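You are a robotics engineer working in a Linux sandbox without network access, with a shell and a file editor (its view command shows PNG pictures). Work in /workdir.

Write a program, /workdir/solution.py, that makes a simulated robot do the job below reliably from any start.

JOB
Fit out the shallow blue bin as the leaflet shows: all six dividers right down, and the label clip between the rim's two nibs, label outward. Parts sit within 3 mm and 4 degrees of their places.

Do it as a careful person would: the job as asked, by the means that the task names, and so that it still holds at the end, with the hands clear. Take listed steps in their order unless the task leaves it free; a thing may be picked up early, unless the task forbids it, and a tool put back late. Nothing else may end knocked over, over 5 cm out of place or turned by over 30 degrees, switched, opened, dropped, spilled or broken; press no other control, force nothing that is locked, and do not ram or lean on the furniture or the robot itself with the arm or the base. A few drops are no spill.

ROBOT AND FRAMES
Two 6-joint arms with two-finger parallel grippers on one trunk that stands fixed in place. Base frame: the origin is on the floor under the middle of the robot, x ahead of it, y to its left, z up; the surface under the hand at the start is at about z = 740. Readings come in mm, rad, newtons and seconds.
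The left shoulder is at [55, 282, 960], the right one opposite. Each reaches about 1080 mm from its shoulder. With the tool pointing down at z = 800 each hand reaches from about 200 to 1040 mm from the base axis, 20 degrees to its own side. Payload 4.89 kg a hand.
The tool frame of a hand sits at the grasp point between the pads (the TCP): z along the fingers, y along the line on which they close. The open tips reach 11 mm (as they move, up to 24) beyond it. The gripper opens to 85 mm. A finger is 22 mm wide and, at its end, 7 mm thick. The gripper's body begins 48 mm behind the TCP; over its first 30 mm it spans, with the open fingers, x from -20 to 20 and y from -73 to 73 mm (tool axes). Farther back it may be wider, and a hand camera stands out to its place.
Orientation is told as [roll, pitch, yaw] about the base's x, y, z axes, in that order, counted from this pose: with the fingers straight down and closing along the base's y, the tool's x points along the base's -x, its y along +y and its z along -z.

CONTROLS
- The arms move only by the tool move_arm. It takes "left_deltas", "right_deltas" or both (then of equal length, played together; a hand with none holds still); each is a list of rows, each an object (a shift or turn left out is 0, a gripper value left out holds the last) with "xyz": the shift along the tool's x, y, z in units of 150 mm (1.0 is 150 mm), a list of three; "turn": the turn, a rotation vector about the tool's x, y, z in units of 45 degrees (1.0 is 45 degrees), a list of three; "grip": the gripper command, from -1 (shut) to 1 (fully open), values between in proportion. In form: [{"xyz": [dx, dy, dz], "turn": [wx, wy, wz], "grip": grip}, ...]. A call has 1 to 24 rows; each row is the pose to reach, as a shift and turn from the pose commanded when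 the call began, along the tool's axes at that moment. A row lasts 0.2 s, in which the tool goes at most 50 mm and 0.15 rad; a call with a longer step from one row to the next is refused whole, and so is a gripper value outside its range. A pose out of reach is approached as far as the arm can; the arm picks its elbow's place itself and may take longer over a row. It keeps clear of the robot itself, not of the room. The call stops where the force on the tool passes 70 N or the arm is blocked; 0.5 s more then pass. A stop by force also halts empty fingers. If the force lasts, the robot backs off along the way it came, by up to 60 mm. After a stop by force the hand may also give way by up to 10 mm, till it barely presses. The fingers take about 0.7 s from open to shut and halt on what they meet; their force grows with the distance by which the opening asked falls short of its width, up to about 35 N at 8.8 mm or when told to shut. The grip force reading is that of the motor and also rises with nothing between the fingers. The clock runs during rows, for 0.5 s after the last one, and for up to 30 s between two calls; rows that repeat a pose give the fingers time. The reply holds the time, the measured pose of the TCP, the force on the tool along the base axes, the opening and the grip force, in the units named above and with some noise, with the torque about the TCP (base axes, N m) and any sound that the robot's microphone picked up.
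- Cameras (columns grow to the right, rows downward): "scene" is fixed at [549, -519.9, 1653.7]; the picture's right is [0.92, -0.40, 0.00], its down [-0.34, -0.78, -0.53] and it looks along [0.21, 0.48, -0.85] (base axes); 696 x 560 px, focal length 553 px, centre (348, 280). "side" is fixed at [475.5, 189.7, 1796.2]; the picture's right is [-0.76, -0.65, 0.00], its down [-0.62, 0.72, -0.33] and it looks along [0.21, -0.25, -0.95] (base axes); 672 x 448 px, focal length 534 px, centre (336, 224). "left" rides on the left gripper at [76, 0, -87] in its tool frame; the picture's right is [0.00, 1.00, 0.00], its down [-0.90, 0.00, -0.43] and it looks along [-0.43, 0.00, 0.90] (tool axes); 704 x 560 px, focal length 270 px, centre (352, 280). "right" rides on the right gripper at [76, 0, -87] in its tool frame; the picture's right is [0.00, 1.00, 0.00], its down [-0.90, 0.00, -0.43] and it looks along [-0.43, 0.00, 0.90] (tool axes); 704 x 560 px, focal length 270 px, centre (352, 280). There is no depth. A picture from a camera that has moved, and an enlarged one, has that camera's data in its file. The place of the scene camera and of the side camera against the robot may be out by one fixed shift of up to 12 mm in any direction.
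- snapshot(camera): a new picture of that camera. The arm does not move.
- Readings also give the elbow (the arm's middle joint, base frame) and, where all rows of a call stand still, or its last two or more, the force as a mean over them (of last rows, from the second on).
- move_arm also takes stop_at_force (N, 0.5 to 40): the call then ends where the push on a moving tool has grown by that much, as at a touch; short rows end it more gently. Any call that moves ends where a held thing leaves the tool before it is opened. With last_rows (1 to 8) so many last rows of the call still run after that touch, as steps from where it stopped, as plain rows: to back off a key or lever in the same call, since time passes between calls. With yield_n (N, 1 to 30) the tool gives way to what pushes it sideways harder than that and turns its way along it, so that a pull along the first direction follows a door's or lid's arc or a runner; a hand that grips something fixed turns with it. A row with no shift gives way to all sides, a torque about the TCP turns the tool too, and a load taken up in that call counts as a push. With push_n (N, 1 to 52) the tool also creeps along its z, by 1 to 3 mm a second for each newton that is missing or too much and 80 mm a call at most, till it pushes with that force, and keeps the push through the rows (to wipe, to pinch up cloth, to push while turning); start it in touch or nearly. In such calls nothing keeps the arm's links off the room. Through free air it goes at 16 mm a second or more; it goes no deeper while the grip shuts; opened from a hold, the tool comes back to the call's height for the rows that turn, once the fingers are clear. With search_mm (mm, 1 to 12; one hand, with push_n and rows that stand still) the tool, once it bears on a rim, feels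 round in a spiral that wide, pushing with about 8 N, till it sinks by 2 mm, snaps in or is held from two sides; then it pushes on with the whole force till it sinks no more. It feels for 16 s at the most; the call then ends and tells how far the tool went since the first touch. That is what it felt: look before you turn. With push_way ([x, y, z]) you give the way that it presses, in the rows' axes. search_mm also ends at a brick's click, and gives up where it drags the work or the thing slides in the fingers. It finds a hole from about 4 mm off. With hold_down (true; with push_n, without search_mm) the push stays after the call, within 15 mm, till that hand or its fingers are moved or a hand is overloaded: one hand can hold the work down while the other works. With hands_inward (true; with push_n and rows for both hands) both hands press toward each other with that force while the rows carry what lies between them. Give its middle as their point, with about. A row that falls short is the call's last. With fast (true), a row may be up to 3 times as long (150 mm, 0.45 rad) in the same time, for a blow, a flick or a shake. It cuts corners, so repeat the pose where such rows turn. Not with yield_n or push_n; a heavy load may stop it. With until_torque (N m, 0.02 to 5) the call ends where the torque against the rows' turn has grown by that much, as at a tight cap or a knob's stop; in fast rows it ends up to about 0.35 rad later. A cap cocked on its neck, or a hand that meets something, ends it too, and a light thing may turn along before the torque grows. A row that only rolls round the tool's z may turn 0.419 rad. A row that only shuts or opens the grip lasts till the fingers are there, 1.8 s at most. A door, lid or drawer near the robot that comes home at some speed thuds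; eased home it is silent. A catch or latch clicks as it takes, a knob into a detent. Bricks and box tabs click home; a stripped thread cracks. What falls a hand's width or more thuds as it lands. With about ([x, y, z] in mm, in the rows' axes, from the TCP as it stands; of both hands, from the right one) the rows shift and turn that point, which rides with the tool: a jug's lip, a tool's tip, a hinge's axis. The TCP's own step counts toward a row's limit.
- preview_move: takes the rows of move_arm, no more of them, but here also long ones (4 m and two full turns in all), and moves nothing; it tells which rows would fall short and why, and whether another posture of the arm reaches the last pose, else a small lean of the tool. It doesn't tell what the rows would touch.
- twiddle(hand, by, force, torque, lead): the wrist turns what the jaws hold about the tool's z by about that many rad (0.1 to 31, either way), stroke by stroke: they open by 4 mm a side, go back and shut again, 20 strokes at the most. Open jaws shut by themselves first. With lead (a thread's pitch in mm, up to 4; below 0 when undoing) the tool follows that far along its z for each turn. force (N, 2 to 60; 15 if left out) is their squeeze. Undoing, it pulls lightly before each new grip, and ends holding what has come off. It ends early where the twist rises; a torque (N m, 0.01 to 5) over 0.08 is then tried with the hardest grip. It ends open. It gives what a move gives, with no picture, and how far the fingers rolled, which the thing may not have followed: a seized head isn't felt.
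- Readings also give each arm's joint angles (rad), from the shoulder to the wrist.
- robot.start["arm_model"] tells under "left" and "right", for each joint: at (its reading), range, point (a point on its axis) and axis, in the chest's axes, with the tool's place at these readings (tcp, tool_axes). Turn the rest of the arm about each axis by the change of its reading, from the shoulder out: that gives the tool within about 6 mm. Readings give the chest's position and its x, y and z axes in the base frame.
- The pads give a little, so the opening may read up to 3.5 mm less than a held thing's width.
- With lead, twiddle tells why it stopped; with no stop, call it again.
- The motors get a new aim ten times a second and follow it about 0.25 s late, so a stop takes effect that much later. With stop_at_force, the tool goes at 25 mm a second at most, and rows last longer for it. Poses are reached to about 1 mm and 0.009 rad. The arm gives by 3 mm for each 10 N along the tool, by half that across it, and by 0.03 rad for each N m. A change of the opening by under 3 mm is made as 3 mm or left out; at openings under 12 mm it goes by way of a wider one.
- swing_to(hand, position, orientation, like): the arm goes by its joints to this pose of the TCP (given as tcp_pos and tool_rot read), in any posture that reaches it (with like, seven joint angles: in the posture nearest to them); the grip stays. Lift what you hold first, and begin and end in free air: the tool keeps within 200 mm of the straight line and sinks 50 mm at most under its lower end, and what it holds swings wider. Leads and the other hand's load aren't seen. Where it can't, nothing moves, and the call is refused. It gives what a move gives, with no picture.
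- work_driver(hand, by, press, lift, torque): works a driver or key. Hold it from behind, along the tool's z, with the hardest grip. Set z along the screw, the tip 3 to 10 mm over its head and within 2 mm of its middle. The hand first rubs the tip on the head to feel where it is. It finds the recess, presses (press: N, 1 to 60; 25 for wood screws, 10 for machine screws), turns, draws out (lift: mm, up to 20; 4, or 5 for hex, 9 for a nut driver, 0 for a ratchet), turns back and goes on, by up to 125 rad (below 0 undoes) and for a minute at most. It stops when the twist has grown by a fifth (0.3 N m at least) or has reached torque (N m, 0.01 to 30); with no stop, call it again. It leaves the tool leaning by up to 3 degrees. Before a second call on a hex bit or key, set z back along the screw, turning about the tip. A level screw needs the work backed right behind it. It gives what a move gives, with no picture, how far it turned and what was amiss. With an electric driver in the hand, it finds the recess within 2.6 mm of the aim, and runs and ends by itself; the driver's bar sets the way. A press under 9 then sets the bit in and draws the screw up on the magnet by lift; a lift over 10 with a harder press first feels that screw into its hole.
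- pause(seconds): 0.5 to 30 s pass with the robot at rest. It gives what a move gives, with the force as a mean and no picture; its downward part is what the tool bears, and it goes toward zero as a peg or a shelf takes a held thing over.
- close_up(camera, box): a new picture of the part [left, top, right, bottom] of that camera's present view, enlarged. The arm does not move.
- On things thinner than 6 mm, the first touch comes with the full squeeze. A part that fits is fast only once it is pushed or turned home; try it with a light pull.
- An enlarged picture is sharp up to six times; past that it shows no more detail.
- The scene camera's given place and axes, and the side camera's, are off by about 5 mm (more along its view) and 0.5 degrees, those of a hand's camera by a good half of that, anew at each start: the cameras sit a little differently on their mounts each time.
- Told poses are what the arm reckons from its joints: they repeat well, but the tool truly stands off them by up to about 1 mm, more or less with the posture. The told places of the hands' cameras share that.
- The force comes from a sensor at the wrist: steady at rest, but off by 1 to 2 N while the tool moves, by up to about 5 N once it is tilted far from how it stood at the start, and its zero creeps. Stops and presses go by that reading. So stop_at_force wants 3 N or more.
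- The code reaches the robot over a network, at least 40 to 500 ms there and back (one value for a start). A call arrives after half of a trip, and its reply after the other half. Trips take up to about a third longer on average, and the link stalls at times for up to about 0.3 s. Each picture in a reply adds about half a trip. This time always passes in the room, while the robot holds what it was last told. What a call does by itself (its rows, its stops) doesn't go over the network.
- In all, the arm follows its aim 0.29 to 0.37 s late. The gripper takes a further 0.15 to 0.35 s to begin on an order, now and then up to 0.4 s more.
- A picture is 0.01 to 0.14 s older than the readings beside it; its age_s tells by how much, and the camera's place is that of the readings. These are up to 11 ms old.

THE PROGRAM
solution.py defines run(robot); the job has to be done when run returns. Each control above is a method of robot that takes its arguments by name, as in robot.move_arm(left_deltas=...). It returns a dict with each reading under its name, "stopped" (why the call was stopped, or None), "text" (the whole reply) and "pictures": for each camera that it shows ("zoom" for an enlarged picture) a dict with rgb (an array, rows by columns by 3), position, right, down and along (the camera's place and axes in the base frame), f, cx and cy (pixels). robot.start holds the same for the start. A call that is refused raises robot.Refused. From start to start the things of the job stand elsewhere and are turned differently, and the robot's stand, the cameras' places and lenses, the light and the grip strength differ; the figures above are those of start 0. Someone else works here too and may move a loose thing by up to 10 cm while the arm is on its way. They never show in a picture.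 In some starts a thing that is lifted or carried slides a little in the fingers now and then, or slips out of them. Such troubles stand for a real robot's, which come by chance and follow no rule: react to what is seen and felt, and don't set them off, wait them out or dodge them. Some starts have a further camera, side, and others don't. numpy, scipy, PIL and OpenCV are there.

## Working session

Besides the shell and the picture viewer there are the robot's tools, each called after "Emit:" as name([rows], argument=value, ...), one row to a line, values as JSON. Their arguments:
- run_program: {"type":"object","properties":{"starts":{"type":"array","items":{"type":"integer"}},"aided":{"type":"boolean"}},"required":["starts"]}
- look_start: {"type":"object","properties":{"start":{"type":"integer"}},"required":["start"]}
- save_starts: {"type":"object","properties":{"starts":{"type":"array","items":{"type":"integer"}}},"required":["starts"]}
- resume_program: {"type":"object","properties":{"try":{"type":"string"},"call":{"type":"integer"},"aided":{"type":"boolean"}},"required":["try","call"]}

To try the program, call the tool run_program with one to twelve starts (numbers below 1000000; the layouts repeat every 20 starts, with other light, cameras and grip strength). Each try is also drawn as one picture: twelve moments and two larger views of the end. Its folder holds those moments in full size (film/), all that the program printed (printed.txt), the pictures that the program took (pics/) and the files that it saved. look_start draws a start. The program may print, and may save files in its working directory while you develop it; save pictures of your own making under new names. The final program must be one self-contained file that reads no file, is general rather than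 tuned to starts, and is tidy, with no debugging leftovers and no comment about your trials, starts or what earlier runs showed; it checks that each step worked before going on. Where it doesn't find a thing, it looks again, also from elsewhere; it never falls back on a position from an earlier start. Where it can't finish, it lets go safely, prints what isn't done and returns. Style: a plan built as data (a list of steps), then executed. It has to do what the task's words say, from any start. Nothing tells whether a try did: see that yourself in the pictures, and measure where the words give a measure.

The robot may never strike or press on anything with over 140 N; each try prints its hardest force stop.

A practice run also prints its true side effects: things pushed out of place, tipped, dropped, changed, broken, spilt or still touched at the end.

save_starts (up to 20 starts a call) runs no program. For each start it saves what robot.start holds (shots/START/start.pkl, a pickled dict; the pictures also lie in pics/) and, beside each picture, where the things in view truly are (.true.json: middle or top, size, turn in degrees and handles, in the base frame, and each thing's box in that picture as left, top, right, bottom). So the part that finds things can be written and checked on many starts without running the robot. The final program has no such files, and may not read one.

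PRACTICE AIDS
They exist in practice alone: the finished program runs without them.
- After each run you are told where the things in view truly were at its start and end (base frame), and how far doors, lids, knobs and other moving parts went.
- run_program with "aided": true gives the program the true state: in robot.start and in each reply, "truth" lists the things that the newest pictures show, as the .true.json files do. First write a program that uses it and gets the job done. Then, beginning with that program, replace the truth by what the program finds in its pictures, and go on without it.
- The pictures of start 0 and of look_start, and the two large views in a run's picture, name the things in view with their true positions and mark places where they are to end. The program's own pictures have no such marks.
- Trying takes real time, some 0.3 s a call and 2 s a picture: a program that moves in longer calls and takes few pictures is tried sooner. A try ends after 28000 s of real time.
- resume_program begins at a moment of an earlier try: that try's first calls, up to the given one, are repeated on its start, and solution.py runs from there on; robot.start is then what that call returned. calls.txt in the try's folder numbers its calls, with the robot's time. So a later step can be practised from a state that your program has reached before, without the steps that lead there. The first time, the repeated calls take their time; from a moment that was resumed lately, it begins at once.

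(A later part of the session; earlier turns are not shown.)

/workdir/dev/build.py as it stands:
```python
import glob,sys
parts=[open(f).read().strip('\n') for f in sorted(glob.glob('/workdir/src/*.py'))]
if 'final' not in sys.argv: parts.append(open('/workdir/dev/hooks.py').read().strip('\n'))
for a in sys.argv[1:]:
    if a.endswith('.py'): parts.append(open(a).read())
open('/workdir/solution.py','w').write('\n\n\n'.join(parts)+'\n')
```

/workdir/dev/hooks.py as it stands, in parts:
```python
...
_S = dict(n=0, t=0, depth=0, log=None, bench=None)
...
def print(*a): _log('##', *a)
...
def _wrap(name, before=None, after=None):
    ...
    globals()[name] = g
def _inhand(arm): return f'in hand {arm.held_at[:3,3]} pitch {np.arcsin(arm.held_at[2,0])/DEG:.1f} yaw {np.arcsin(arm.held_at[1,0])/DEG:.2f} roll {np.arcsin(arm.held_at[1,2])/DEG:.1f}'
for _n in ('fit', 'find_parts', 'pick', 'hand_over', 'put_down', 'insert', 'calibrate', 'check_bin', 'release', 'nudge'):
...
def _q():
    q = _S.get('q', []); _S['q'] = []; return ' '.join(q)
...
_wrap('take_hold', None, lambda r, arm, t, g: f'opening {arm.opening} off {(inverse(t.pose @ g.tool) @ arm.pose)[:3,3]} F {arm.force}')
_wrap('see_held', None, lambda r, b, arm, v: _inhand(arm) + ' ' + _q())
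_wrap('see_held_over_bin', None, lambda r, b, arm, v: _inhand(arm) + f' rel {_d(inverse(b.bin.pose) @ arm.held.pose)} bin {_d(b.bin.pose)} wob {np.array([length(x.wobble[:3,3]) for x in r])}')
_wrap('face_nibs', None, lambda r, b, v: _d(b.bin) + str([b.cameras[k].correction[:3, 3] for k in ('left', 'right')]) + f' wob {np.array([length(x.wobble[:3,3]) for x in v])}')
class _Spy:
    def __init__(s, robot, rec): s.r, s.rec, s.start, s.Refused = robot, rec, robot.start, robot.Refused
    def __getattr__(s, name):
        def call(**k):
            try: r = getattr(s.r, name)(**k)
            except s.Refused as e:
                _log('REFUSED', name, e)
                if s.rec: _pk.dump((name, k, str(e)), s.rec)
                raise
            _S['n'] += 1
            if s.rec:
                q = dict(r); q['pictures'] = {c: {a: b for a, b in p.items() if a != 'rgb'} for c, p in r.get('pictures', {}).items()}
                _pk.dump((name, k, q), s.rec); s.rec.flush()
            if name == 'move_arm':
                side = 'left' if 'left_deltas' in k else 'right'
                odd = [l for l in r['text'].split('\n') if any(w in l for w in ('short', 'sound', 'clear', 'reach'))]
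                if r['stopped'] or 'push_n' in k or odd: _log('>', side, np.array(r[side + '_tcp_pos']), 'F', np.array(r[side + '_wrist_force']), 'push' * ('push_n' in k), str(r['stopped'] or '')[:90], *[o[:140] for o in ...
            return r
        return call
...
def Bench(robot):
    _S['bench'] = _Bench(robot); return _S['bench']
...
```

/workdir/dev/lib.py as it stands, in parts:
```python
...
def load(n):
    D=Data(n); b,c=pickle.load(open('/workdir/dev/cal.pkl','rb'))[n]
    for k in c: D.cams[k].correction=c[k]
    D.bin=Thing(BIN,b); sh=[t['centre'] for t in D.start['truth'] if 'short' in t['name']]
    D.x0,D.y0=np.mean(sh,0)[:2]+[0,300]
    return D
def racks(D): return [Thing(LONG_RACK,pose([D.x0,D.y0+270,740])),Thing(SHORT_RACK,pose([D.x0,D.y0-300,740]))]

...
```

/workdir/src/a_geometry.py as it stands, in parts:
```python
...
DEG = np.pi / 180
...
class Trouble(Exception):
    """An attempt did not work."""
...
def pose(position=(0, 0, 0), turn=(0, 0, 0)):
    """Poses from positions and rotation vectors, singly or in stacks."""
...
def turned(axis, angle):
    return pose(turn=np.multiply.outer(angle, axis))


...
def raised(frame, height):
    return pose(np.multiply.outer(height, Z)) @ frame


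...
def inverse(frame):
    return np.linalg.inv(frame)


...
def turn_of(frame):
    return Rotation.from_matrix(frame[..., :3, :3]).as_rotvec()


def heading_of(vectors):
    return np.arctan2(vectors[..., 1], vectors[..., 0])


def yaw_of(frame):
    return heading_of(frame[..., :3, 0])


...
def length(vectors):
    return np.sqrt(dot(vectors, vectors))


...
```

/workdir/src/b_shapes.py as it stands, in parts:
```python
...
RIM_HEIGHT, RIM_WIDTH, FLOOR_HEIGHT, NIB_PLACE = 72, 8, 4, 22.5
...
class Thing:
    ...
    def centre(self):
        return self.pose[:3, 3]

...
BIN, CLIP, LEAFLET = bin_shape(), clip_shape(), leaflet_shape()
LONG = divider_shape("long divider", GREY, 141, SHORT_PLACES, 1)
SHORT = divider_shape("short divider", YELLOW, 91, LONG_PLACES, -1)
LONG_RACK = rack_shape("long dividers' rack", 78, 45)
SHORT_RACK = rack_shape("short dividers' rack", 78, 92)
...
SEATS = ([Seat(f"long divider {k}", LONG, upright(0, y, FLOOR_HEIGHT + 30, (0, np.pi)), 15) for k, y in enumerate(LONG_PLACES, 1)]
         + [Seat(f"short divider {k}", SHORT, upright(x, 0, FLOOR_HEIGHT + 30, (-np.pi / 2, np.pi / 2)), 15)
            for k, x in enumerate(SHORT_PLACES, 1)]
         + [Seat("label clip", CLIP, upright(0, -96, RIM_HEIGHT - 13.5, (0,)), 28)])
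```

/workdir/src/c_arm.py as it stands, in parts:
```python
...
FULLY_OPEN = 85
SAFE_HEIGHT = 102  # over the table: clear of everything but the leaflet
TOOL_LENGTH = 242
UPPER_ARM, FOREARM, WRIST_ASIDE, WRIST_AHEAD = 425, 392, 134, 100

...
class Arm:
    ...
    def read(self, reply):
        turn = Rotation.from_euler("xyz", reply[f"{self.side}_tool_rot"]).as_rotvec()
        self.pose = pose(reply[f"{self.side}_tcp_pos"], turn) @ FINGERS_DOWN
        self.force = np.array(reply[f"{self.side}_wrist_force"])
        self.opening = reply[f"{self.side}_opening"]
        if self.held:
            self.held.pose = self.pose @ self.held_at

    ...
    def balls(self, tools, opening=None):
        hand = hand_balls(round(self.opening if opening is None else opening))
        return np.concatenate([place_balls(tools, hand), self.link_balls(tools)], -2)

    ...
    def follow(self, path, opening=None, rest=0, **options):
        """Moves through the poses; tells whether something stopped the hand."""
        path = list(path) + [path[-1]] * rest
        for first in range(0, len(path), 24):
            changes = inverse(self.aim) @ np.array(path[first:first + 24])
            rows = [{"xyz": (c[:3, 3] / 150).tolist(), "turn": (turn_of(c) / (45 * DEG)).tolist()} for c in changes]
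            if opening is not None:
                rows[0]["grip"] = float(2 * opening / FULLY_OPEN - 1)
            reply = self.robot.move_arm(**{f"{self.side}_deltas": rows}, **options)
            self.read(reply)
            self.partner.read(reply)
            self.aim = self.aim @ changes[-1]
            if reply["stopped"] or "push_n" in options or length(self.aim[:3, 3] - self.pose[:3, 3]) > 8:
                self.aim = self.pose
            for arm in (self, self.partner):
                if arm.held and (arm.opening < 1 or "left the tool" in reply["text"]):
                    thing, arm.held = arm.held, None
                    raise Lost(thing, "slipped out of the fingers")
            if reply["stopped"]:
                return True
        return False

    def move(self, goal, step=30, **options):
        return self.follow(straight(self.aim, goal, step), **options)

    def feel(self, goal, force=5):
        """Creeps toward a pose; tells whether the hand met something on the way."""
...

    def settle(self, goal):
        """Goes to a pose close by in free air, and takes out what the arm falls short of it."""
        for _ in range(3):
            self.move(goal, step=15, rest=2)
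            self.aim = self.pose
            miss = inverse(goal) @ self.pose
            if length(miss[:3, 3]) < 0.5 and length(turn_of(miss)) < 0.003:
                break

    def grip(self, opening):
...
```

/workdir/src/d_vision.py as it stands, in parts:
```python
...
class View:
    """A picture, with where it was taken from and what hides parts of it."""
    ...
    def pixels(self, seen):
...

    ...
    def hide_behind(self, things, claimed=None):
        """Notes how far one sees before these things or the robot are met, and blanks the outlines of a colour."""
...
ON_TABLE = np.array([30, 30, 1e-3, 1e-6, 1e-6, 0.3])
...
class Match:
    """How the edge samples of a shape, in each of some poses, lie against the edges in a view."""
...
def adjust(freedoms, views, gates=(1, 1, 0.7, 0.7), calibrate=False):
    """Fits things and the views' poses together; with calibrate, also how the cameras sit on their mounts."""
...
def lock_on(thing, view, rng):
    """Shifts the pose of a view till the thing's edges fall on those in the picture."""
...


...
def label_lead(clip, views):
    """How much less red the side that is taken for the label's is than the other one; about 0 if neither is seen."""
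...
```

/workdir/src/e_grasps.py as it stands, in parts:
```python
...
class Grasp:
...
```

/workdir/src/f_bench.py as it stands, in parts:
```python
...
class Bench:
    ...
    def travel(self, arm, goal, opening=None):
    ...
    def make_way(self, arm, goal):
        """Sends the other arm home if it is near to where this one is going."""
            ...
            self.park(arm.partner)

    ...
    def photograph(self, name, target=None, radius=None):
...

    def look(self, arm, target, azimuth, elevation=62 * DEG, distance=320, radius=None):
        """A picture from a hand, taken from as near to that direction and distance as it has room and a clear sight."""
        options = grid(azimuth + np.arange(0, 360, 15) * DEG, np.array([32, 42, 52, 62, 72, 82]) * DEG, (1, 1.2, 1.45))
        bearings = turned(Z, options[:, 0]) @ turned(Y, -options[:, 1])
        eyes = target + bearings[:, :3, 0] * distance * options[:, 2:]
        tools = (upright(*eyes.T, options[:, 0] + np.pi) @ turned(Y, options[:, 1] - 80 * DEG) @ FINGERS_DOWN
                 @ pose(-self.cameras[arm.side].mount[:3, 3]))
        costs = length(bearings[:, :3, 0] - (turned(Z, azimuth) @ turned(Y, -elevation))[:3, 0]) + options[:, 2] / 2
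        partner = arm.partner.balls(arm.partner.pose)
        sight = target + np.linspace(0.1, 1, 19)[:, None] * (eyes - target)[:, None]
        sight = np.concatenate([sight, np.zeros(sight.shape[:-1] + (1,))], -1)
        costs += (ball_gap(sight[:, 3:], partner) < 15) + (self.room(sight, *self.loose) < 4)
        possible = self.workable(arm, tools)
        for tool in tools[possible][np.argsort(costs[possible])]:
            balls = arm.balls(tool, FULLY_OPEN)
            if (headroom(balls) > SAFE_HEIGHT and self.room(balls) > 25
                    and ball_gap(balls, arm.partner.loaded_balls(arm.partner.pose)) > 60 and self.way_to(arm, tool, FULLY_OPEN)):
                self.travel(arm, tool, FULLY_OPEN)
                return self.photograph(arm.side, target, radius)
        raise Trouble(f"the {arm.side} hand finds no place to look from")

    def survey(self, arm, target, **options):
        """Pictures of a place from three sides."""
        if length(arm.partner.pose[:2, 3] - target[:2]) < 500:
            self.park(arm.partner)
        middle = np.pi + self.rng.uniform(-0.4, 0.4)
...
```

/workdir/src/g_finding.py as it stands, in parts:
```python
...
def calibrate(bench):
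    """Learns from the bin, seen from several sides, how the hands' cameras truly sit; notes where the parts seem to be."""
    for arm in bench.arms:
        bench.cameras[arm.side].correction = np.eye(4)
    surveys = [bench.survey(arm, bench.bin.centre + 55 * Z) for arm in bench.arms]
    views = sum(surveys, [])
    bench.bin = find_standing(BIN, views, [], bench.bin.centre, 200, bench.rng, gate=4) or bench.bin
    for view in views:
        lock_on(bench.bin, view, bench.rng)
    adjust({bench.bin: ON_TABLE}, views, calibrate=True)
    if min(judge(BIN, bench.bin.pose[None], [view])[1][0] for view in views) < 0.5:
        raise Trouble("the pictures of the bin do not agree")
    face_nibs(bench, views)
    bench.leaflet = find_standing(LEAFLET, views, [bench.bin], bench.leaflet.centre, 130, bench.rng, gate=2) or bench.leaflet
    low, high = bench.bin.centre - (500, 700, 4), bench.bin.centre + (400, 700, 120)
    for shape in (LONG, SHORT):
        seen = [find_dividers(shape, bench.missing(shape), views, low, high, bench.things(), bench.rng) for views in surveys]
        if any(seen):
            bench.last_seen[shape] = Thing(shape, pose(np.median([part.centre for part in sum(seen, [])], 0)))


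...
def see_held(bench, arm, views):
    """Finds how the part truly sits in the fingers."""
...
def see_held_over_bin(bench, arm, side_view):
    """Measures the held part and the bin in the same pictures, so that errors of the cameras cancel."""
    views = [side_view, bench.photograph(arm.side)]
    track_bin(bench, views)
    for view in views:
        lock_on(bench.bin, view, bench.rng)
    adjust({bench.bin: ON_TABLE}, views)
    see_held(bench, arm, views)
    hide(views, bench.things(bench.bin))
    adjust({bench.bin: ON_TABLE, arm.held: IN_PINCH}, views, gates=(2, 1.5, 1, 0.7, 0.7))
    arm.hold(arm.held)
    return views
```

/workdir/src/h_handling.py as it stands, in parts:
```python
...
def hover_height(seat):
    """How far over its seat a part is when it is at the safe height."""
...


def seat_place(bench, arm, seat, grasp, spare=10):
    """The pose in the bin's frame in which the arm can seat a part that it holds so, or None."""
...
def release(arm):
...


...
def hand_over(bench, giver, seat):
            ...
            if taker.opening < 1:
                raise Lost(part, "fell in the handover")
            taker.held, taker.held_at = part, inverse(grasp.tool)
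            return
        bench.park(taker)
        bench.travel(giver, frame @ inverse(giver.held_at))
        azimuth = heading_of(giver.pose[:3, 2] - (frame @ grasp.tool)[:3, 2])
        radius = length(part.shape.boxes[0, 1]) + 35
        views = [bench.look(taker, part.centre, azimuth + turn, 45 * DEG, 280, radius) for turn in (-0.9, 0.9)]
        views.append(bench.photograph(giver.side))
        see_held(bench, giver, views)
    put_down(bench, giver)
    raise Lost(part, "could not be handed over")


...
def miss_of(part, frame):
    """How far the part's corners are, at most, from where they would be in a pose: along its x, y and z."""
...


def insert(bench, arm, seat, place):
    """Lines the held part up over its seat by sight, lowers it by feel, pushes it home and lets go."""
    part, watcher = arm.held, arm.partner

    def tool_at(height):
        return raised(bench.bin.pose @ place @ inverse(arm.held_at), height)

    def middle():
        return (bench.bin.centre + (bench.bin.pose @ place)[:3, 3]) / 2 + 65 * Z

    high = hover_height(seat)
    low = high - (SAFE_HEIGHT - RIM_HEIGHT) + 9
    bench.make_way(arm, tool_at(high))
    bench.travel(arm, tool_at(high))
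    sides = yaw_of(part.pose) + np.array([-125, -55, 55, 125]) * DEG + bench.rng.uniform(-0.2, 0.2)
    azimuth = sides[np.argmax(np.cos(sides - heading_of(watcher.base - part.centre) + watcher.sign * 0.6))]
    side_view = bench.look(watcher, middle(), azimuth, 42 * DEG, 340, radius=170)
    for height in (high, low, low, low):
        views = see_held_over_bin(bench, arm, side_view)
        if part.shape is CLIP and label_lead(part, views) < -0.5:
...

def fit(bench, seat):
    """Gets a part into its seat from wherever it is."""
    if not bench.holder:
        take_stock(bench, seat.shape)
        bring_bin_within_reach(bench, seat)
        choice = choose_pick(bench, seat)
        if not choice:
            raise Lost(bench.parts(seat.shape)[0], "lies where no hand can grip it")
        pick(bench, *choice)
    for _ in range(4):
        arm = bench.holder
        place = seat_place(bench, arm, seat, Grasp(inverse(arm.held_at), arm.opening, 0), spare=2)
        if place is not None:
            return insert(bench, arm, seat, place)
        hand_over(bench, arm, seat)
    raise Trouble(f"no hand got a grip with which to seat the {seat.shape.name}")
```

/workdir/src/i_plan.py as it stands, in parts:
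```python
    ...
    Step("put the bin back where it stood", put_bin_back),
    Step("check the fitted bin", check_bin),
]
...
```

```bash
cd /workdir && cat > dev/calls.py <<'E'
import pickle,sys,numpy as np
np.set_printoptions(precision=1,suppress=True,linewidth=200)
def recs(folder):
    f=open(folder+'/rec.pkl','rb'); out=[pickle.load(f)]
    while 1:
        try: out.append(pickle.load(f))
        except EOFError: return out
if __name__=='__main__':
    import glob
    R=recs(glob.glob('/workdir/runs/*_start'+sys.argv[1])[-1] if sys.argv[1].isdigit() else sys.argv[1])
    for n in range(int(sys.argv[2]),int(sys.argv[3])+1):
        name,k,r=R[n][:3]
        if name!='move_arm': print(n,name,k.get('camera')); continue
        s='left' if 'left_deltas' in k else 'right'; rows=k[s+'_deltas']
        print(n,s,len(rows),np.array(rows[-1]['xyz'])*150,{a:b for a,b in k.items() if 'delt' not in a and 'way' not in a},'->',np.array(r[s+'_tcp_pos']),'F',np.array(r[s+'_wrist_force']),'T',np.array(r[s+'_wrist_torque'])*100,'o',r[s+'_opening'],'STOP' if r['stopped'] else '')
        if len(sys.argv)>4: print(r['text'])
E
python dev/calls.py 48 81 95; python dev/calls.py 49 60 72; python dev/calls.py 48 85 85 t | cut -c1-400 | head -30
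```

```text
81 left 3 [-0.6 -0.   0.4] {} -> [628.8 -67.8 882.4] F [-0.3 -0.1 -0.7] T [-1. -6. -1.] o 2.9 
82 left 3 [0.4 0.5 0. ] {} -> [628.2 -67.1 882.3] F [-0.4  0.3 -1. ] T [-5. -9. -2.] o 2.9 
83 left 3 [-0.5  0.1 -0.1] {} -> [629.1 -67.7 882.4] F [-0.5  0.3 -0.8] T [-6. -9.  0.] o 2.9 
84 left 17 [ 1.   0.1 80. ] {'stop_at_force': 7} -> [628.4 -67.4 806.1] F [-0.4 -0.2  0.6] T [ 6. -5. -4.] o 2.9 STOP
85 left 8 [-0. -0.  0.] {'push_n': 15} -> [628.7 -67.7 805.9] F [-1.2  0.6 14.9] T [13.  0. -3.] o 2.9 
86 close_up right
87 snapshot left
88 left 3 [-0. -0.  0.] {} -> [628.9 -67.8 806. ] F [-0.6  0.   0. ] T [  1. -11.  -3.] o 16.6 
89 left 5 [  0.   0. -45.] {} -> [628.1 -66.5 843.4] F [-0.3  0.2 -0.4] T [-3. -4. -1.] o 16.6 
90 left 12 [111.4 320.3 -18. ] {} -> [676.2 269.  859.2] F [-0.3 -0.2 -0.1] T [ 2. -5.  0.] o 22.7 
91 left 4 [ 0.  -0.  18.9] {'stop_at_force': 5} -> [675.7 269.5 839.9] F [0.1 0.2 0.3] T [-3.  0. -4.] o 22.7 
92 snapshot left
93 left 10 [ 0.  0. 45.] {'stop_at_force': 4} -> [676.1 269.5 795.1] F [ 0.2 -0.2  0.3] T [4. 2. 1.] o 22.7 
94 left 3 [0. 0. 0.] {} -> [676.1 269.6 795.2] F [-0.1 -0.7  0. ] T [10. -2.  1.] o 2.9 
95 left 4 [ -0.   0. -30.] {} -> [675.9 269.4 824.8] F [-0.7  0.  -0.6] T [  3. -11.  -3.] o 2.9 
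60 left 4 [-0.   0.4 22. ] {} -> [700.   35.5 882.3] F [ 0.2  0.4 -0.4] T [-7.  3.  0.] o 2.9 
61 left 3 [0.2 0.3 0.1] {} -> [700.   35.5 882.3] F [ 0.2  0.3 -0.2] T [-4.  3.  0.] o 2.9 
62 left 3 [0.2 0.3 0.1] {} -> [700.   36.6 882.2] F [ 0.5 -0.2 -0.9] T [ 3.  7. -1.] o 2.9 
63 left 16 [ 0.1 -1.1 80. ] {'stop_at_force': 7} -> [700.1  35.8 805.9] F [-0.1  0.2  0.7] T [ -5. -11.   1.] o 2.9 STOP
64 left 8 [ 0. -0.  0.] {'push_n': 15} -> [700.2  35.7 805.8] F [-1.7  0.8 16. ] T [0. 8. 2.] o 2.9 
65 close_up right
66 snapshot left
67 left 16 [ -0.3  -0.3 -79.8] {} -> [700.   36.  877.9] F [ 0.   0.1 -0.7] T [-2. -2. -1.] o 2.9 
68 left 5 [  4.   -2.5 -21. ] {} -> [695.6  34.5 899.3] F [ 0.6  0.2 -0.4] T [-4.  7.  0.] o 2.9 
69 right 12 [ -61.1 -118.5  105.5] {} -> [ 727.7  -89.9 1026.8] F [-0.3  0.  -0.4] T [ 2. -2. -2.] o 85.3 
70 close_up right
71 snapshot left
72 left 4 [-3.1 -0.2 23.5] {} -> [698.2  33.2 875.5] F [ 0.1 -0.3 -0.4] T [ 4.  1. -1.] o 2.9 
85 left 8 [-0. -0.  0.] {'push_n': 15} -> [628.7 -67.7 805.9] F [-1.2  0.6 14.9] T [13.  0. -3.] o 2.9 
t: 185.4
left_tcp_pos: [628.7, -67.7, 805.9]
left_tool_rot: [-0.007, -0.005, -0.471]
left_wrist_force: [-1.2, 0.6, 14.9]
left_mean force: [-2.09, 1.16, 13.45]
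left_wrist_torque: [0.13, 0.0, -0.03]
left_opening: 2.9
left_finger_force: 25.4
left_joint angles: [0.527, 0.799, 0.0, 1.335, 2.14, 1.566, 0.054]
left_elbow: [320.0, 260.9, 1256.9]
right_tcp_pos: [646.4, -194.9, 1027.2]
right_tool_rot: [0.0, -0.66, 1.644]
right_wrist_force: [0.4, -0.1, -0.1]
right_mean force: [0.36, 0.05, -0.03]
right_wrist_torque: [0.05, -0.02, 0.0]
right_opening: 85.1
right_finger_force: 0.3
right_joint angles: [-0.096, 0.288, 0.0, 1.637, 1.794, 0.923, -1.784]
right_elbow: [181.0, -424.9, 1366.9]
left joints allow a turn about the tool's z of: [2.967, -2.967]
chest position: [-0.3, -0.1, 960.0]
chest axes: [[1.0, 0.0, 0.0003], [0.0, 1.0, -0.0001], [-0.0003, 0.0001, 1.0]]
```

```bash
cd /workdir && python dev/calls.py 49 80 104 | cut -c1-130; awk '$1>=81 && $1<=104' runs/009_start49/log.txt | grep over_bin | cut -c1-220
```

```text
80 left 17 [ 0.1  0.6 80.2] {'stop_at_force': 7} -> [698.2  33.4 852.3] F [-0.9 -0.2 -0.5] T [-12. -26.  -1.] o 2.9 STOP
81 left 8 [0. 0. 0.] {'push_n': 15} -> [698.7  33.5 851.2] F [-1.6  0.8 14.1] T [ -8. -17.   1.] o 2.9 
82 close_up right
83 snapshot left
84 left 7 [ -0.3   0.1 -30.7] {} -> [698.1  33.6 874.5] F [ 0.8 -0.2 -4.2] T [-7. 12. -1.] o 2.9 
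85 left 6 [ -5.4  -0.1 -20.9] {} -> [702.9  32.3 895.3] F [ 0.1  0.1 -4.2] T [-14.   1.   0.] o 2.9 
86 right 6 [ 11.7  -2.4 -66.9] {} -> [ 738.5 -139.3 1071.6] F [ 0.   0.3 -0.8] T [5. 1. 3.] o 85.3 
87 close_up right
88 snapshot left
89 left 6 [23.8 39.5  3.9] {} -> [691.9  77.2 894.6] F [ 0.3 -0.1 -4.4] T [-11.   3.  -2.] o 2.9 
90 left 4 [-2.5 -0.1 20.8] {} -> [691.6  77.1 875.1] F [ 0.4 -0.2 -0.6] T [ 3.  3. -1.] o 2.9 
91 left 3 [ 0.  -0.1 -6. ] {} -> [692.1  76.7 879.8] F [ 0.3  0.  -0.5] T [-1.  3.  0.] o 2.9 
92 left 3 [ 0.1  0.  -1.2] {} -> [692.1  76.7 880.7] F [ 0.2  0.2 -0.6] T [-3.  1.  0.] o 2.9 
93 close_up right
94 snapshot left
95 left 3 [ 7.9 -1.  -0.9] {} -> [684.9  79.  882.6] F [ 0.4 -0.6 -0.5] T [ 8.  5. -2.] o 2.9 
96 left 3 [ 0.2 -0.3  0.1] {} -> [684.3  78.1 882.4] F [ 0.3  0.1 -0.7] T [-2.  3.  0.] o 2.9 
97 left 3 [ 0.   0.8 -0.1] {} -> [684.8  78.9 882.7] F [ 0.2  0.  -1. ] T [1. 2. 0.] o 2.9 
98 close_up right
99 snapshot left
100 left 3 [ 0.1 -0.2  0.2] {} -> [684.8  79.  882.3] F [ 0.9 -0.1 -0.8] T [ 1. 11.  0.] o 2.9 
101 left 3 [ 0.2 -0.3 -0.2] {} -> [684.6  78.8 883.2] F [ 0.1 -0.4 -0.8] T [ 5.  2. -1.] o 2.9 
102 left 3 [-0.1 -0.   0.7] {} -> [684.7  78.8 882.2] F [ 0.5  0.1 -1.2] T [-1.  6. -2.] o 2.9 
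103 left 16 [-10.9   0.1  78.9] {'stop_at_force': 7} -> [684.3  79.  852.2] F [-0.3 -0.2 -1.5] T [ -6. -15.  -2.] o 2.9 STOP
104 left 8 [0. 0. 0.] {'push_n': 15} -> [684.4  78.9 850.8] F [-1.1  0.8 13.3] T [-14. -15.   1.] o 2.9 
 83  see_held_over_bin -> in hand [ 1.5  0.1 31.3] pitch -6.9 yaw -0.02 roll 0.2 rel [ -1.  -30.4  79.9] y-0.6 t7.5 bin [707.7  62.8 740. ] y-17.2 t0.0 wob [2.6 2.8]
 88  see_held_over_bin -> in hand [-1.9 -0.  30. ] pitch -6.9 yaw 0.01 roll 0.2 rel [ 27.1 -67.4 125. ] y6.1 t0.5 bin [702.8 105.6 740. ] y-23.3 t0.0 wob [0.2 0.3]
 94  see_held_over_bin -> in hand [-0.9  0.2 31.7] pitch -7.6 yaw -0.00 roll 0.2 rel [  8.1 -29.6 109.1] y-0.4 t0.8 bin [693.7 108.6 740. ] y-23.1 t0.0 wob [1.8 2.5]
 99  see_held_over_bin -> in hand [-1.5  0.2 31.6] pitch -7.7 yaw 0.02 roll 0.1 rel [  0.1 -30.3 111.2] y-0.2 t0.3 bin [694.3 108.3 740. ] y-23.1 t0.0 wob [1.7 2.4]
```

```bash
cd /workdir && python dev/mont.py view/a.png 2 runs/009_start49/pics/082_zoom.png runs/009_start49/pics/083_left.png runs/009_start48/pics/537_zoom.png runs/009_start48/pics/538_zoom.png runs/009_start48/pics/539_right.png 2>&1 | tail -1; ls runs/009_start48/pics | grep png | sed -n '150,160p' | tr '\n' ' '; cat dev/mont.py
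```

```text
FileNotFoundError: [Errno 2] No such file or directory: 'runs/009_start49/pics/082_zoom.png'
422_zoom.png 423_right.png 427_zoom.png 428_right.png 435_zoom.png 436_right.png 440_zoom.png 441_right.png 445_zoom.png 446_right.png 452_zoom.png import sys
from PIL import Image
out=sys.argv[1]; cols=int(sys.argv[2]); fs=sys.argv[3:]
ims=[Image.open(f).convert('RGB') for f in fs]
w=max(i.width for i in ims);h=max(i.height for i in ims)
W=Image.new('RGB',(w*cols,h*((len(ims)+cols-1)//cols)))
for k,i in enumerate(ims): W.paste(i,(w*(k%cols),h*(k//cols)))
W.save(out)
```

```bash
cd /workdir && ls runs/009_start49/pics | grep png | sed -n '25,45p' | tr '\n' ' '; echo;  ls runs/009_start48/pics | grep "^5[34].*png" | tr '\n' ' '; sed -n '78,84p' runs/009_start49/calls.txt
```

```text
048_left.png 051_left.png 053_left.png 056_zoom.png 058_zoom.png 061_zoom.png 065_left.png 073_zoom.png 074_left.png 081_zoom.png 082_left.png 087_zoom.png 088_left.png 093_zoom.png 094_left.png 101_zoom.png 102_left.png 107_zoom.png 108_left.png 113_zoom.png 114_left.png 
531_zoom.png 532_right.png 536_zoom.png 537_right.png 541_zoom.png 542_right.png 548_zoom.png 549_right.png 78 147.5 s move_arm
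79 148.8 s move_arm
80 151.2 s move_arm
81 153.5 s move_arm
82 153.6 s close_up
83 153.7 s snapshot
84 156.3 s move_arm
```

```bash
cd /workdir && python dev/mont.py view/a.png 2 runs/009_start49/pics/081_zoom.png runs/009_start49/pics/082_left.png runs/009_start48/pics/536_zoom.png runs/009_start48/pics/537_right.png
```

```text
(no output)
```

View /workdir/view/a.png

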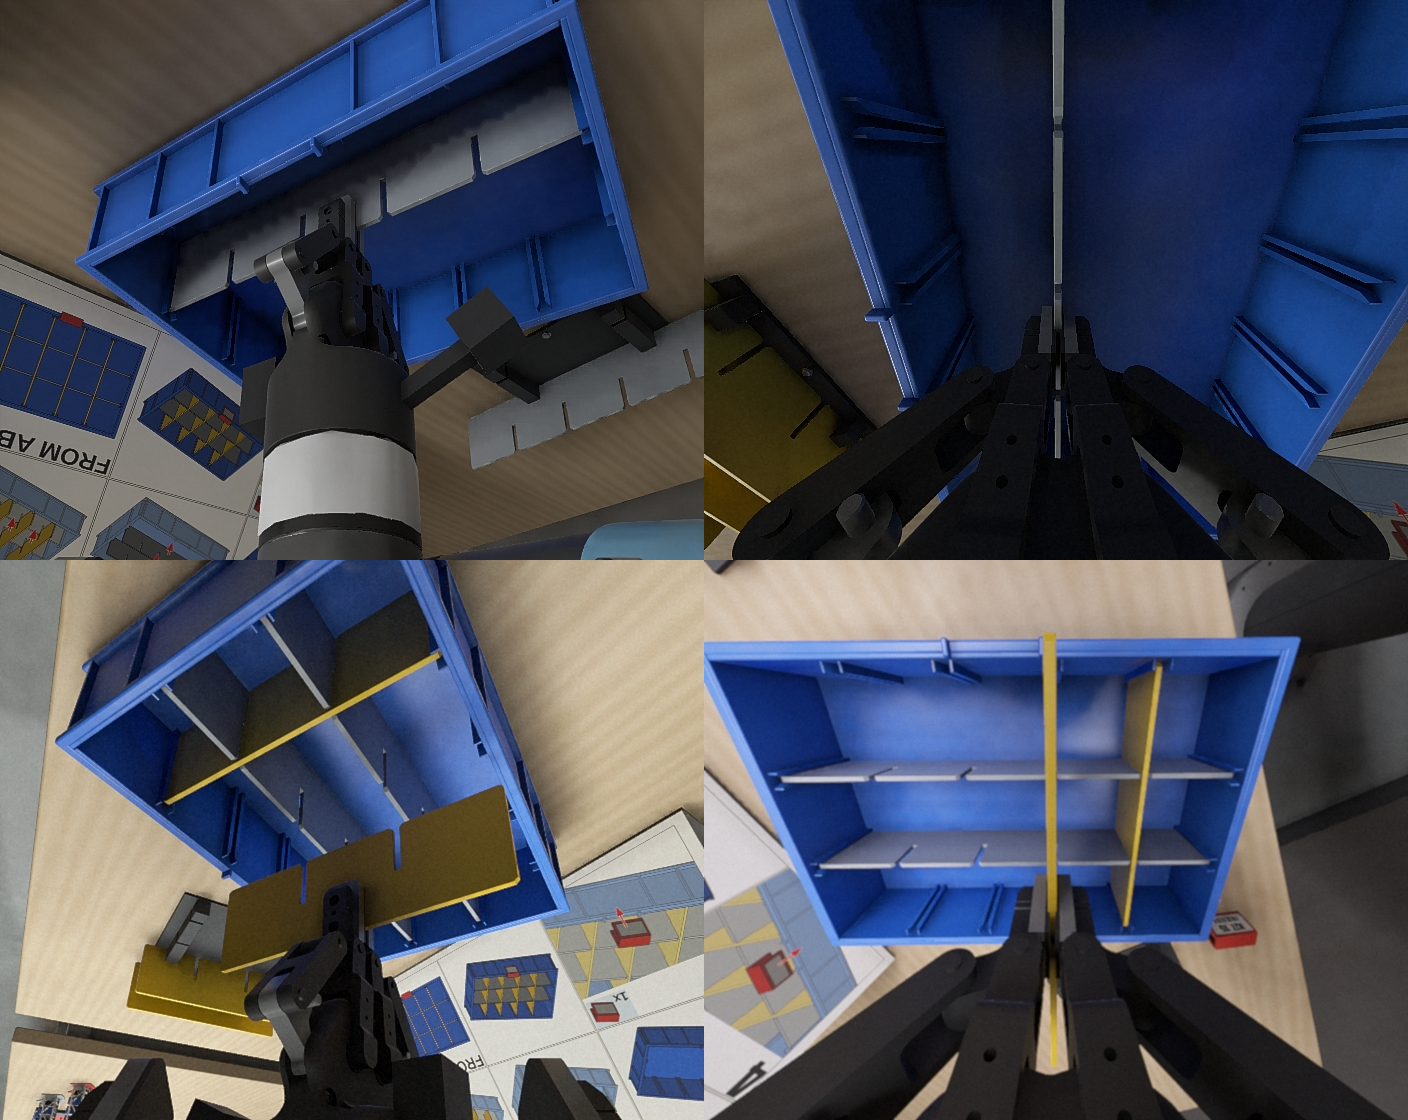

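```bash
cd /workdir && python - <<'E'
import json,glob
t=json.load(open(glob.glob('shots/2/pics/*scene.true.json')[0]))
for x in t['things'][:3]: print(x)
E
python - <<'E'
import re
p='/workdir/src/c_arm.py'; s=open(p).read()
s=s.replace('''            self.aim = self.aim @ changes[-1]
            if reply["stopped"] or "push_n" in options or length(self.aim[:3, 3] - self.pose[:3, 3]) > 8:
                self.aim = self.pose
''','''            self.aim = self.pose if reply["stopped"] or first + 24 >= len(path) else self.aim @ changes[-1]
''')
s=s.replace('''        for _ in range(3):
            self.move(goal, step=15, rest=2)
            self.aim = self.pose
            miss = inverse(goal) @ self.pose
            if length(miss[:3, 3]) < 0.5 and length(turn_of(miss)) < 0.003:
                break
''','''        for _ in range(2):
            self.move(goal, step=15, rest=2)
            miss = inverse(goal) @ self.pose
            if length(miss[:3, 3]) < 0.8 and length(turn_of(miss)) < 0.004:
                break

    def press_down(self, force):
        """Pushes downward with that force, then eases off."""
        self.follow([self.aim] * 8, push_n=force, push_way=(-self.aim[2, :3]).tolist())
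        self.move(raised(self.aim, GIVE * force), step=5, rest=1)
''')
s=s.replace('''TOOL_LENGTH = 242
''','''GIVE = 0.45  # mm by which the hand stays behind its aim for each N
TOOL_LENGTH = 242
''')
s=s.replace('''        self.force = np.array(reply[f"{self.side}_wrist_force"])
''','''        self.force = np.array(reply.get(f"{self.side}_mean force", reply[f"{self.side}_wrist_force"]))
''')
open(p,'w').write(s)

p='/workdir/src/g_finding.py'; s=open(p).read()
s=s.replace('''    for view in views:
        lock_on(bench.bin, view, bench.rng)
    adjust({bench.bin: ON_TABLE}, views)
    see_held(bench, arm, views)''','''    adjust({bench.bin: ON_TABLE}, views)
    see_held(bench, arm, views)''')
open(p,'w').write(s)

p='/workdir/src/h_handling.py'; s=open(p).read()
a=s.index('    high = hover_height(seat)\n'); b=s.index('def fit(bench')
s=s[:a]+'''    def miss_at(height):
        views = see_held_over_bin(bench, arm, bench.photograph(watcher.side, middle(), 170))
        if part.shape is CLIP and label_lead(part, views) < -0.5:
            arm.held_at = arm.held_at @ turned(Z, np.pi)
        if seat_place(bench, arm, seat, Grasp(inverse(arm.held_at), arm.opening, 0), spare=0) is None:
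            raise Trouble(f"the {part.shape.name} cannot be seated as it is held")
        return miss_of(part, raised(bench.bin.pose @ place, height)).max()

    high = hover_height(seat)
    at_rim = high - (SAFE_HEIGHT - RIM_HEIGHT)
    low, entered = at_rim + 9, at_rim - 15
    bench.make_way(arm, tool_at(high))
    bench.travel(arm, tool_at(high))
    sides = yaw_of(part.pose) + np.array([-125, -55, 55, 125]) * DEG + bench.rng.uniform(-0.2, 0.2)
    azimuth = sides[np.argmax(np.cos(sides - heading_of(watcher.base - part.centre) + watcher.sign * 0.6))]
    bench.turn_to(watcher, middle(), azimuth, 42 * DEG, 340)
    for height in (high, low, low, low):
        miss = miss_at(height)
        if miss > 15:
            bench.travel(arm, tool_at(high))
        arm.settle(tool_at(low))
        if miss < 3:
            break
    caught = arm.feel(tool_at(entered)) and part.shape is not CLIP
    if not caught and miss_at(arm.pose[2, 3] - tool_at(0)[2, 3]) < 3.5:
        arm.feel(tool_at(-4), force=7)
        if arm.pose[2, 3] < tool_at(entered + 2)[2, 3]:
            arm.press_down(seat.push)
        if arm.pose[2, 3] < tool_at(2.5)[2, 3]:
            bench.filled.append(seat)
            release(arm)
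            return
    arm.move(raised(arm.aim, tool_at(low)[2, 3] - arm.aim[2, 3]), step=5)
    raise Trouble(f"the {part.shape.name} did not go down into its place")


'''+s[b:]
open(p,'w').write(s)

p='/workdir/src/f_bench.py'; s=open(p).read()
s=s.replace('''    def look(self, arm, target, azimuth, elevation=62 * DEG, distance=320, radius=None):
        """A picture from a hand, taken from as near to that direction and distance as it has room and a clear sight."""''',
'''    def turn_to(self, arm, target, azimuth, elevation=62 * DEG, distance=320):
        """Turns a hand's camera to a place, from as near to that direction and distance as it has room and a clear sight."""''')
s=s.replace('''                self.travel(arm, tool, FULLY_OPEN)
                return self.photograph(arm.side, target, radius)
        raise Trouble(f"the {arm.side} hand finds no place to look from")
''','''                self.travel(arm, tool, FULLY_OPEN)
                return
        raise Trouble(f"the {arm.side} hand finds no place to look from")

    def look(self, arm, target, azimuth, radius=None, **options):
        self.turn_to(arm, target, azimuth, **options)
        return self.photograph(arm.side, target, radius)
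''')
open(p,'w').write(s)
p='/workdir/src/h_handling.py'; s=open(p).read()
s=s.replace("azimuth + turn, 45 * DEG, 280, radius)","azimuth + turn, radius, elevation=45 * DEG, distance=280)")
open(p,'w').write(s)
E
```

```text
{'name': 'shallow kitting bin', 'centre': [880.0, 67.0, 778.0], 'size': [300.0, 200.0, 77.0], 'yaw': -45.0, 'tilt': 0, 'foot_top_z': [740.0, 817.0], 'box': [244, 177, 458, 344]}
{'name': 'long divider', 'centre': [808.0, 382.0, 770.0], 'size': [282.0, 3.0, 60.0], 'yaw': 14.0, 'tilt': 0, 'foot_top_z': [740.0, 800.0], 'box': [187, 106, 317, 189]}
{'name': 'long divider', 'centre': [837.0, 255.0, 765.0], 'size': [282.0, 3.0, 60.0], 'yaw': 0.0, 'tilt': 36, 'foot_top_z': [740.0, 790.0], 'box': [217, 167, 366, 214]}
```

```bash
cd /workdir && python - <<'E'
p='/workdir/dev/hooks.py'; s=open(p).read()
s=s.replace("_pk.dump((name, k, q), s.rec); s.rec.flush()","_pk.dump((name, k, q, _state()), s.rec); s.rec.flush()")
s=s.replace("class _Spy:",'''def _state():
    b = _S['bench']; t = lambda x: x and (x.shape.name, x.pose)
    return dict(bin=t(b.bin), leaflet=t(b.leaflet), racks={k.name: t(v) for k, v in b.racks.items()}, loose=[t(x) for x in b.loose],
                filled=[x.name for x in b.filled], shift=b.bin_shift, last={k.name: t(v) for k, v in b.last_seen.items()},
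                arms={a.side: (a.pose, a.opening, t(a.held), a.held_at) for a in b.arms},
                cams={k: (c.correction, np.median(c.wood, 0)) for k, c in b.cameras.items()})
class _Spy:''')
s=s.replace("str(r['stopped'] or '')[:90]","str(r['stopped'] or '').split(': ')[-1][:28]")
s=s.replace("_wrap('see_held', None, lambda r, b, arm, v: _inhand(arm) + ' ' + _q())\n","")
s=s.replace("for x in r])}')","for x in r])} F {arm.force} ' + _q())")
s=s.replace("def _inhand(arm): return f'in hand {arm.held_at[:3,3]} pitch {np.arcsin(arm.held_at[2,0])/DEG:.1f} yaw {np.arcsin(arm.held_at[1,0])/DEG:.2f} roll {np.arcsin(arm.held_at[1,2])/DEG:.1f}'",
"def _inhand(arm): return f'{arm.held_at[:3,3]} p{np.arcsin(arm.held_at[2,0])/DEG:.1f} r{np.arcsin(arm.held_at[1,2])/DEG:.1f}'")
open(p,'w').write(s)
E
cat > dev/rr.py <<'E'
"""offline access to a recorded run, with the present source"""
import pickle,json,time,sys,glob,os
os.environ['OMP_NUM_THREADS']=os.environ['OPENBLAS_NUM_THREADS']='1'
for f in sorted(glob.glob('/workdir/src/*.py')): exec(compile(open(f).read(),f,'exec'))
np.set_printoptions(precision=2,suppress=True,linewidth=200)
cv2.setNumThreads(1)
sys.path.insert(0,'/workdir/dev')
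from calls import recs
SH={s.name:s for s in (BIN,LEAFLET,LONG,SHORT,CLIP,LONG_RACK,SHORT_RACK)}
class Run:
    class Refused(Exception): pass
    def __init__(s,n):
        s.folder=sorted(glob.glob(f'/workdir/runs/*_start{n}'))[-1] if str(n).isdigit() else '/workdir/runs/'+n
        s.R=[r for r in recs(s.folder) if not(isinstance(r,tuple) and isinstance(r[2],str))]; s.start=s.R[0]
        files=sorted((f for f in glob.glob(s.folder+'/pics/*.png') if not os.path.basename(f).startswith('000_')),key=lambda f:int(os.path.basename(f).split('_')[0]))
        s.pics=[n for n in range(1,len(s.R)) if s.R[n][0] in('snapshot','close_up')]
        s.file=dict(zip(s.pics[::-1],files[::-1]))
    def bench(s,n):
        b=Bench(s); st=s.R[n][3]; t=lambda x: x and Thing(SH[x[0]],x[1].copy())
        b.bin,b.leaflet=t(st['bin']),t(st['leaflet']); b.racks={SH[k]:t(v) for k,v in st['racks'].items()}; b.loose=[t(x) for x in st['loose']]
        b.filled=[x for x in SEATS if x.name in st['filled']]; b.bin_shift=st['shift']; b.last_seen={SH[k]:t(v) for k,v in st['last'].items()}
        for a in b.arms:
            a.pose,a.opening,h,a.held_at=st['arms'][a.side]; a.held=t(h); a.aim=a.pose
        for k,(c,w) in st['cams'].items(): b.cameras[k].correction=c; b.cameras[k].wood=np.tile(w,(2000,1))
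        return b
    def view(s,b,n):
        name,k,r,st=s.R[n]; p=dict(next(iter(r['pictures'].values()))); p['rgb']=cv2.imread(s.file[n])[...,::-1]
        v=View(b.cameras[k['camera']],p,np.concatenate([a.balls(*st['arms'][a.side][:2]) for a in b.arms])); v.truth=r.get('truth'); return v
    def last_views(s,b,n,count): return [s.view(b,k) for k in [k for k in s.pics if k<=n][-count:]]
PAL=np.array([[200,170,120],[220,220,220],[50,50,50],[0,60,255],[255,255,0],[255,0,0]],'u1')
def draw(v,things,k=1,classes=False,hidden=()):
    im=(PAL[v.classes] if classes else v.rgb).copy()
    if classes:
        m=cv2.resize(v.robot_depth,tuple(v.size.tolist()),interpolation=0)<1e4; im[m]=im[m]//2+np.array([0,80,0],'u1')
    im=cv2.resize(im,None,fx=k,fy=k,interpolation=cv2.INTER_CUBIC if k>1 else cv2.INTER_AREA)
    for t in things:
        v.hide_behind([u for u in list(things)+list(hidden) if u is not t]); m=Match(v,t.shape,t.pose[None],0.8); px=v.pixels(m.seen[0])
        for p,vis,o,s in zip(px,m.visible[0],m.outline[0],m.support[0]):
            if vis: cv2.circle(im,tuple(np.round((p*k-.5)*16).astype(int).tolist()),20,(0,255,0) if s>.4 else (255,0,255) if o else (255,128,0),-1,cv2.LINE_AA,4)
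    return im
def sheet(ims,cols,f='/workdir/view/a.png'):
    h=max(i.shape[0] for i in ims);w=max(i.shape[1] for i in ims)
    W=np.zeros((h*((len(ims)+cols-1)//cols),w*cols,3),'u1')
    for k,i in enumerate(ims): W[h*(k//cols):h*(k//cols)+i.shape[0],w*(k%cols):w*(k%cols)+i.shape[1]]=i
    cv2.imwrite(f,W[...,::-1])
def desc(t): return f"{t.centre.round(1)} yaw {yaw_of(t.pose)/DEG:.1f} tilt {np.arccos(np.clip(t.pose[2,2],-1,1))/DEG:.1f}"
E
cat > dev/sum.sh <<'E'
#!/bin/bash
# summary of the latest batch (or of batch $1)
b=${1:-$(ls -d /workdir/runs/*_start* | sed 's/.*runs\///;s/_.*//' | sort | tail -1)}
for d in /workdir/runs/${b}_start*; do echo "== $(basename $d) $(tail -1 $d/log.txt)"; grep -E "##|CRASH|REFUSED|Error" $d/log.txt | grep -v "is fitted out" | cut -c1-${W:-130} | head -${N:-8}; done
E
chmod +x dev/sum.sh; sed -i 's/    Step("check the fitted bin", check_bin),/    Step("check the fitted bin", look_at_bin),/' src/i_plan.py; python dev/build.py
```

```text
(no output)
```

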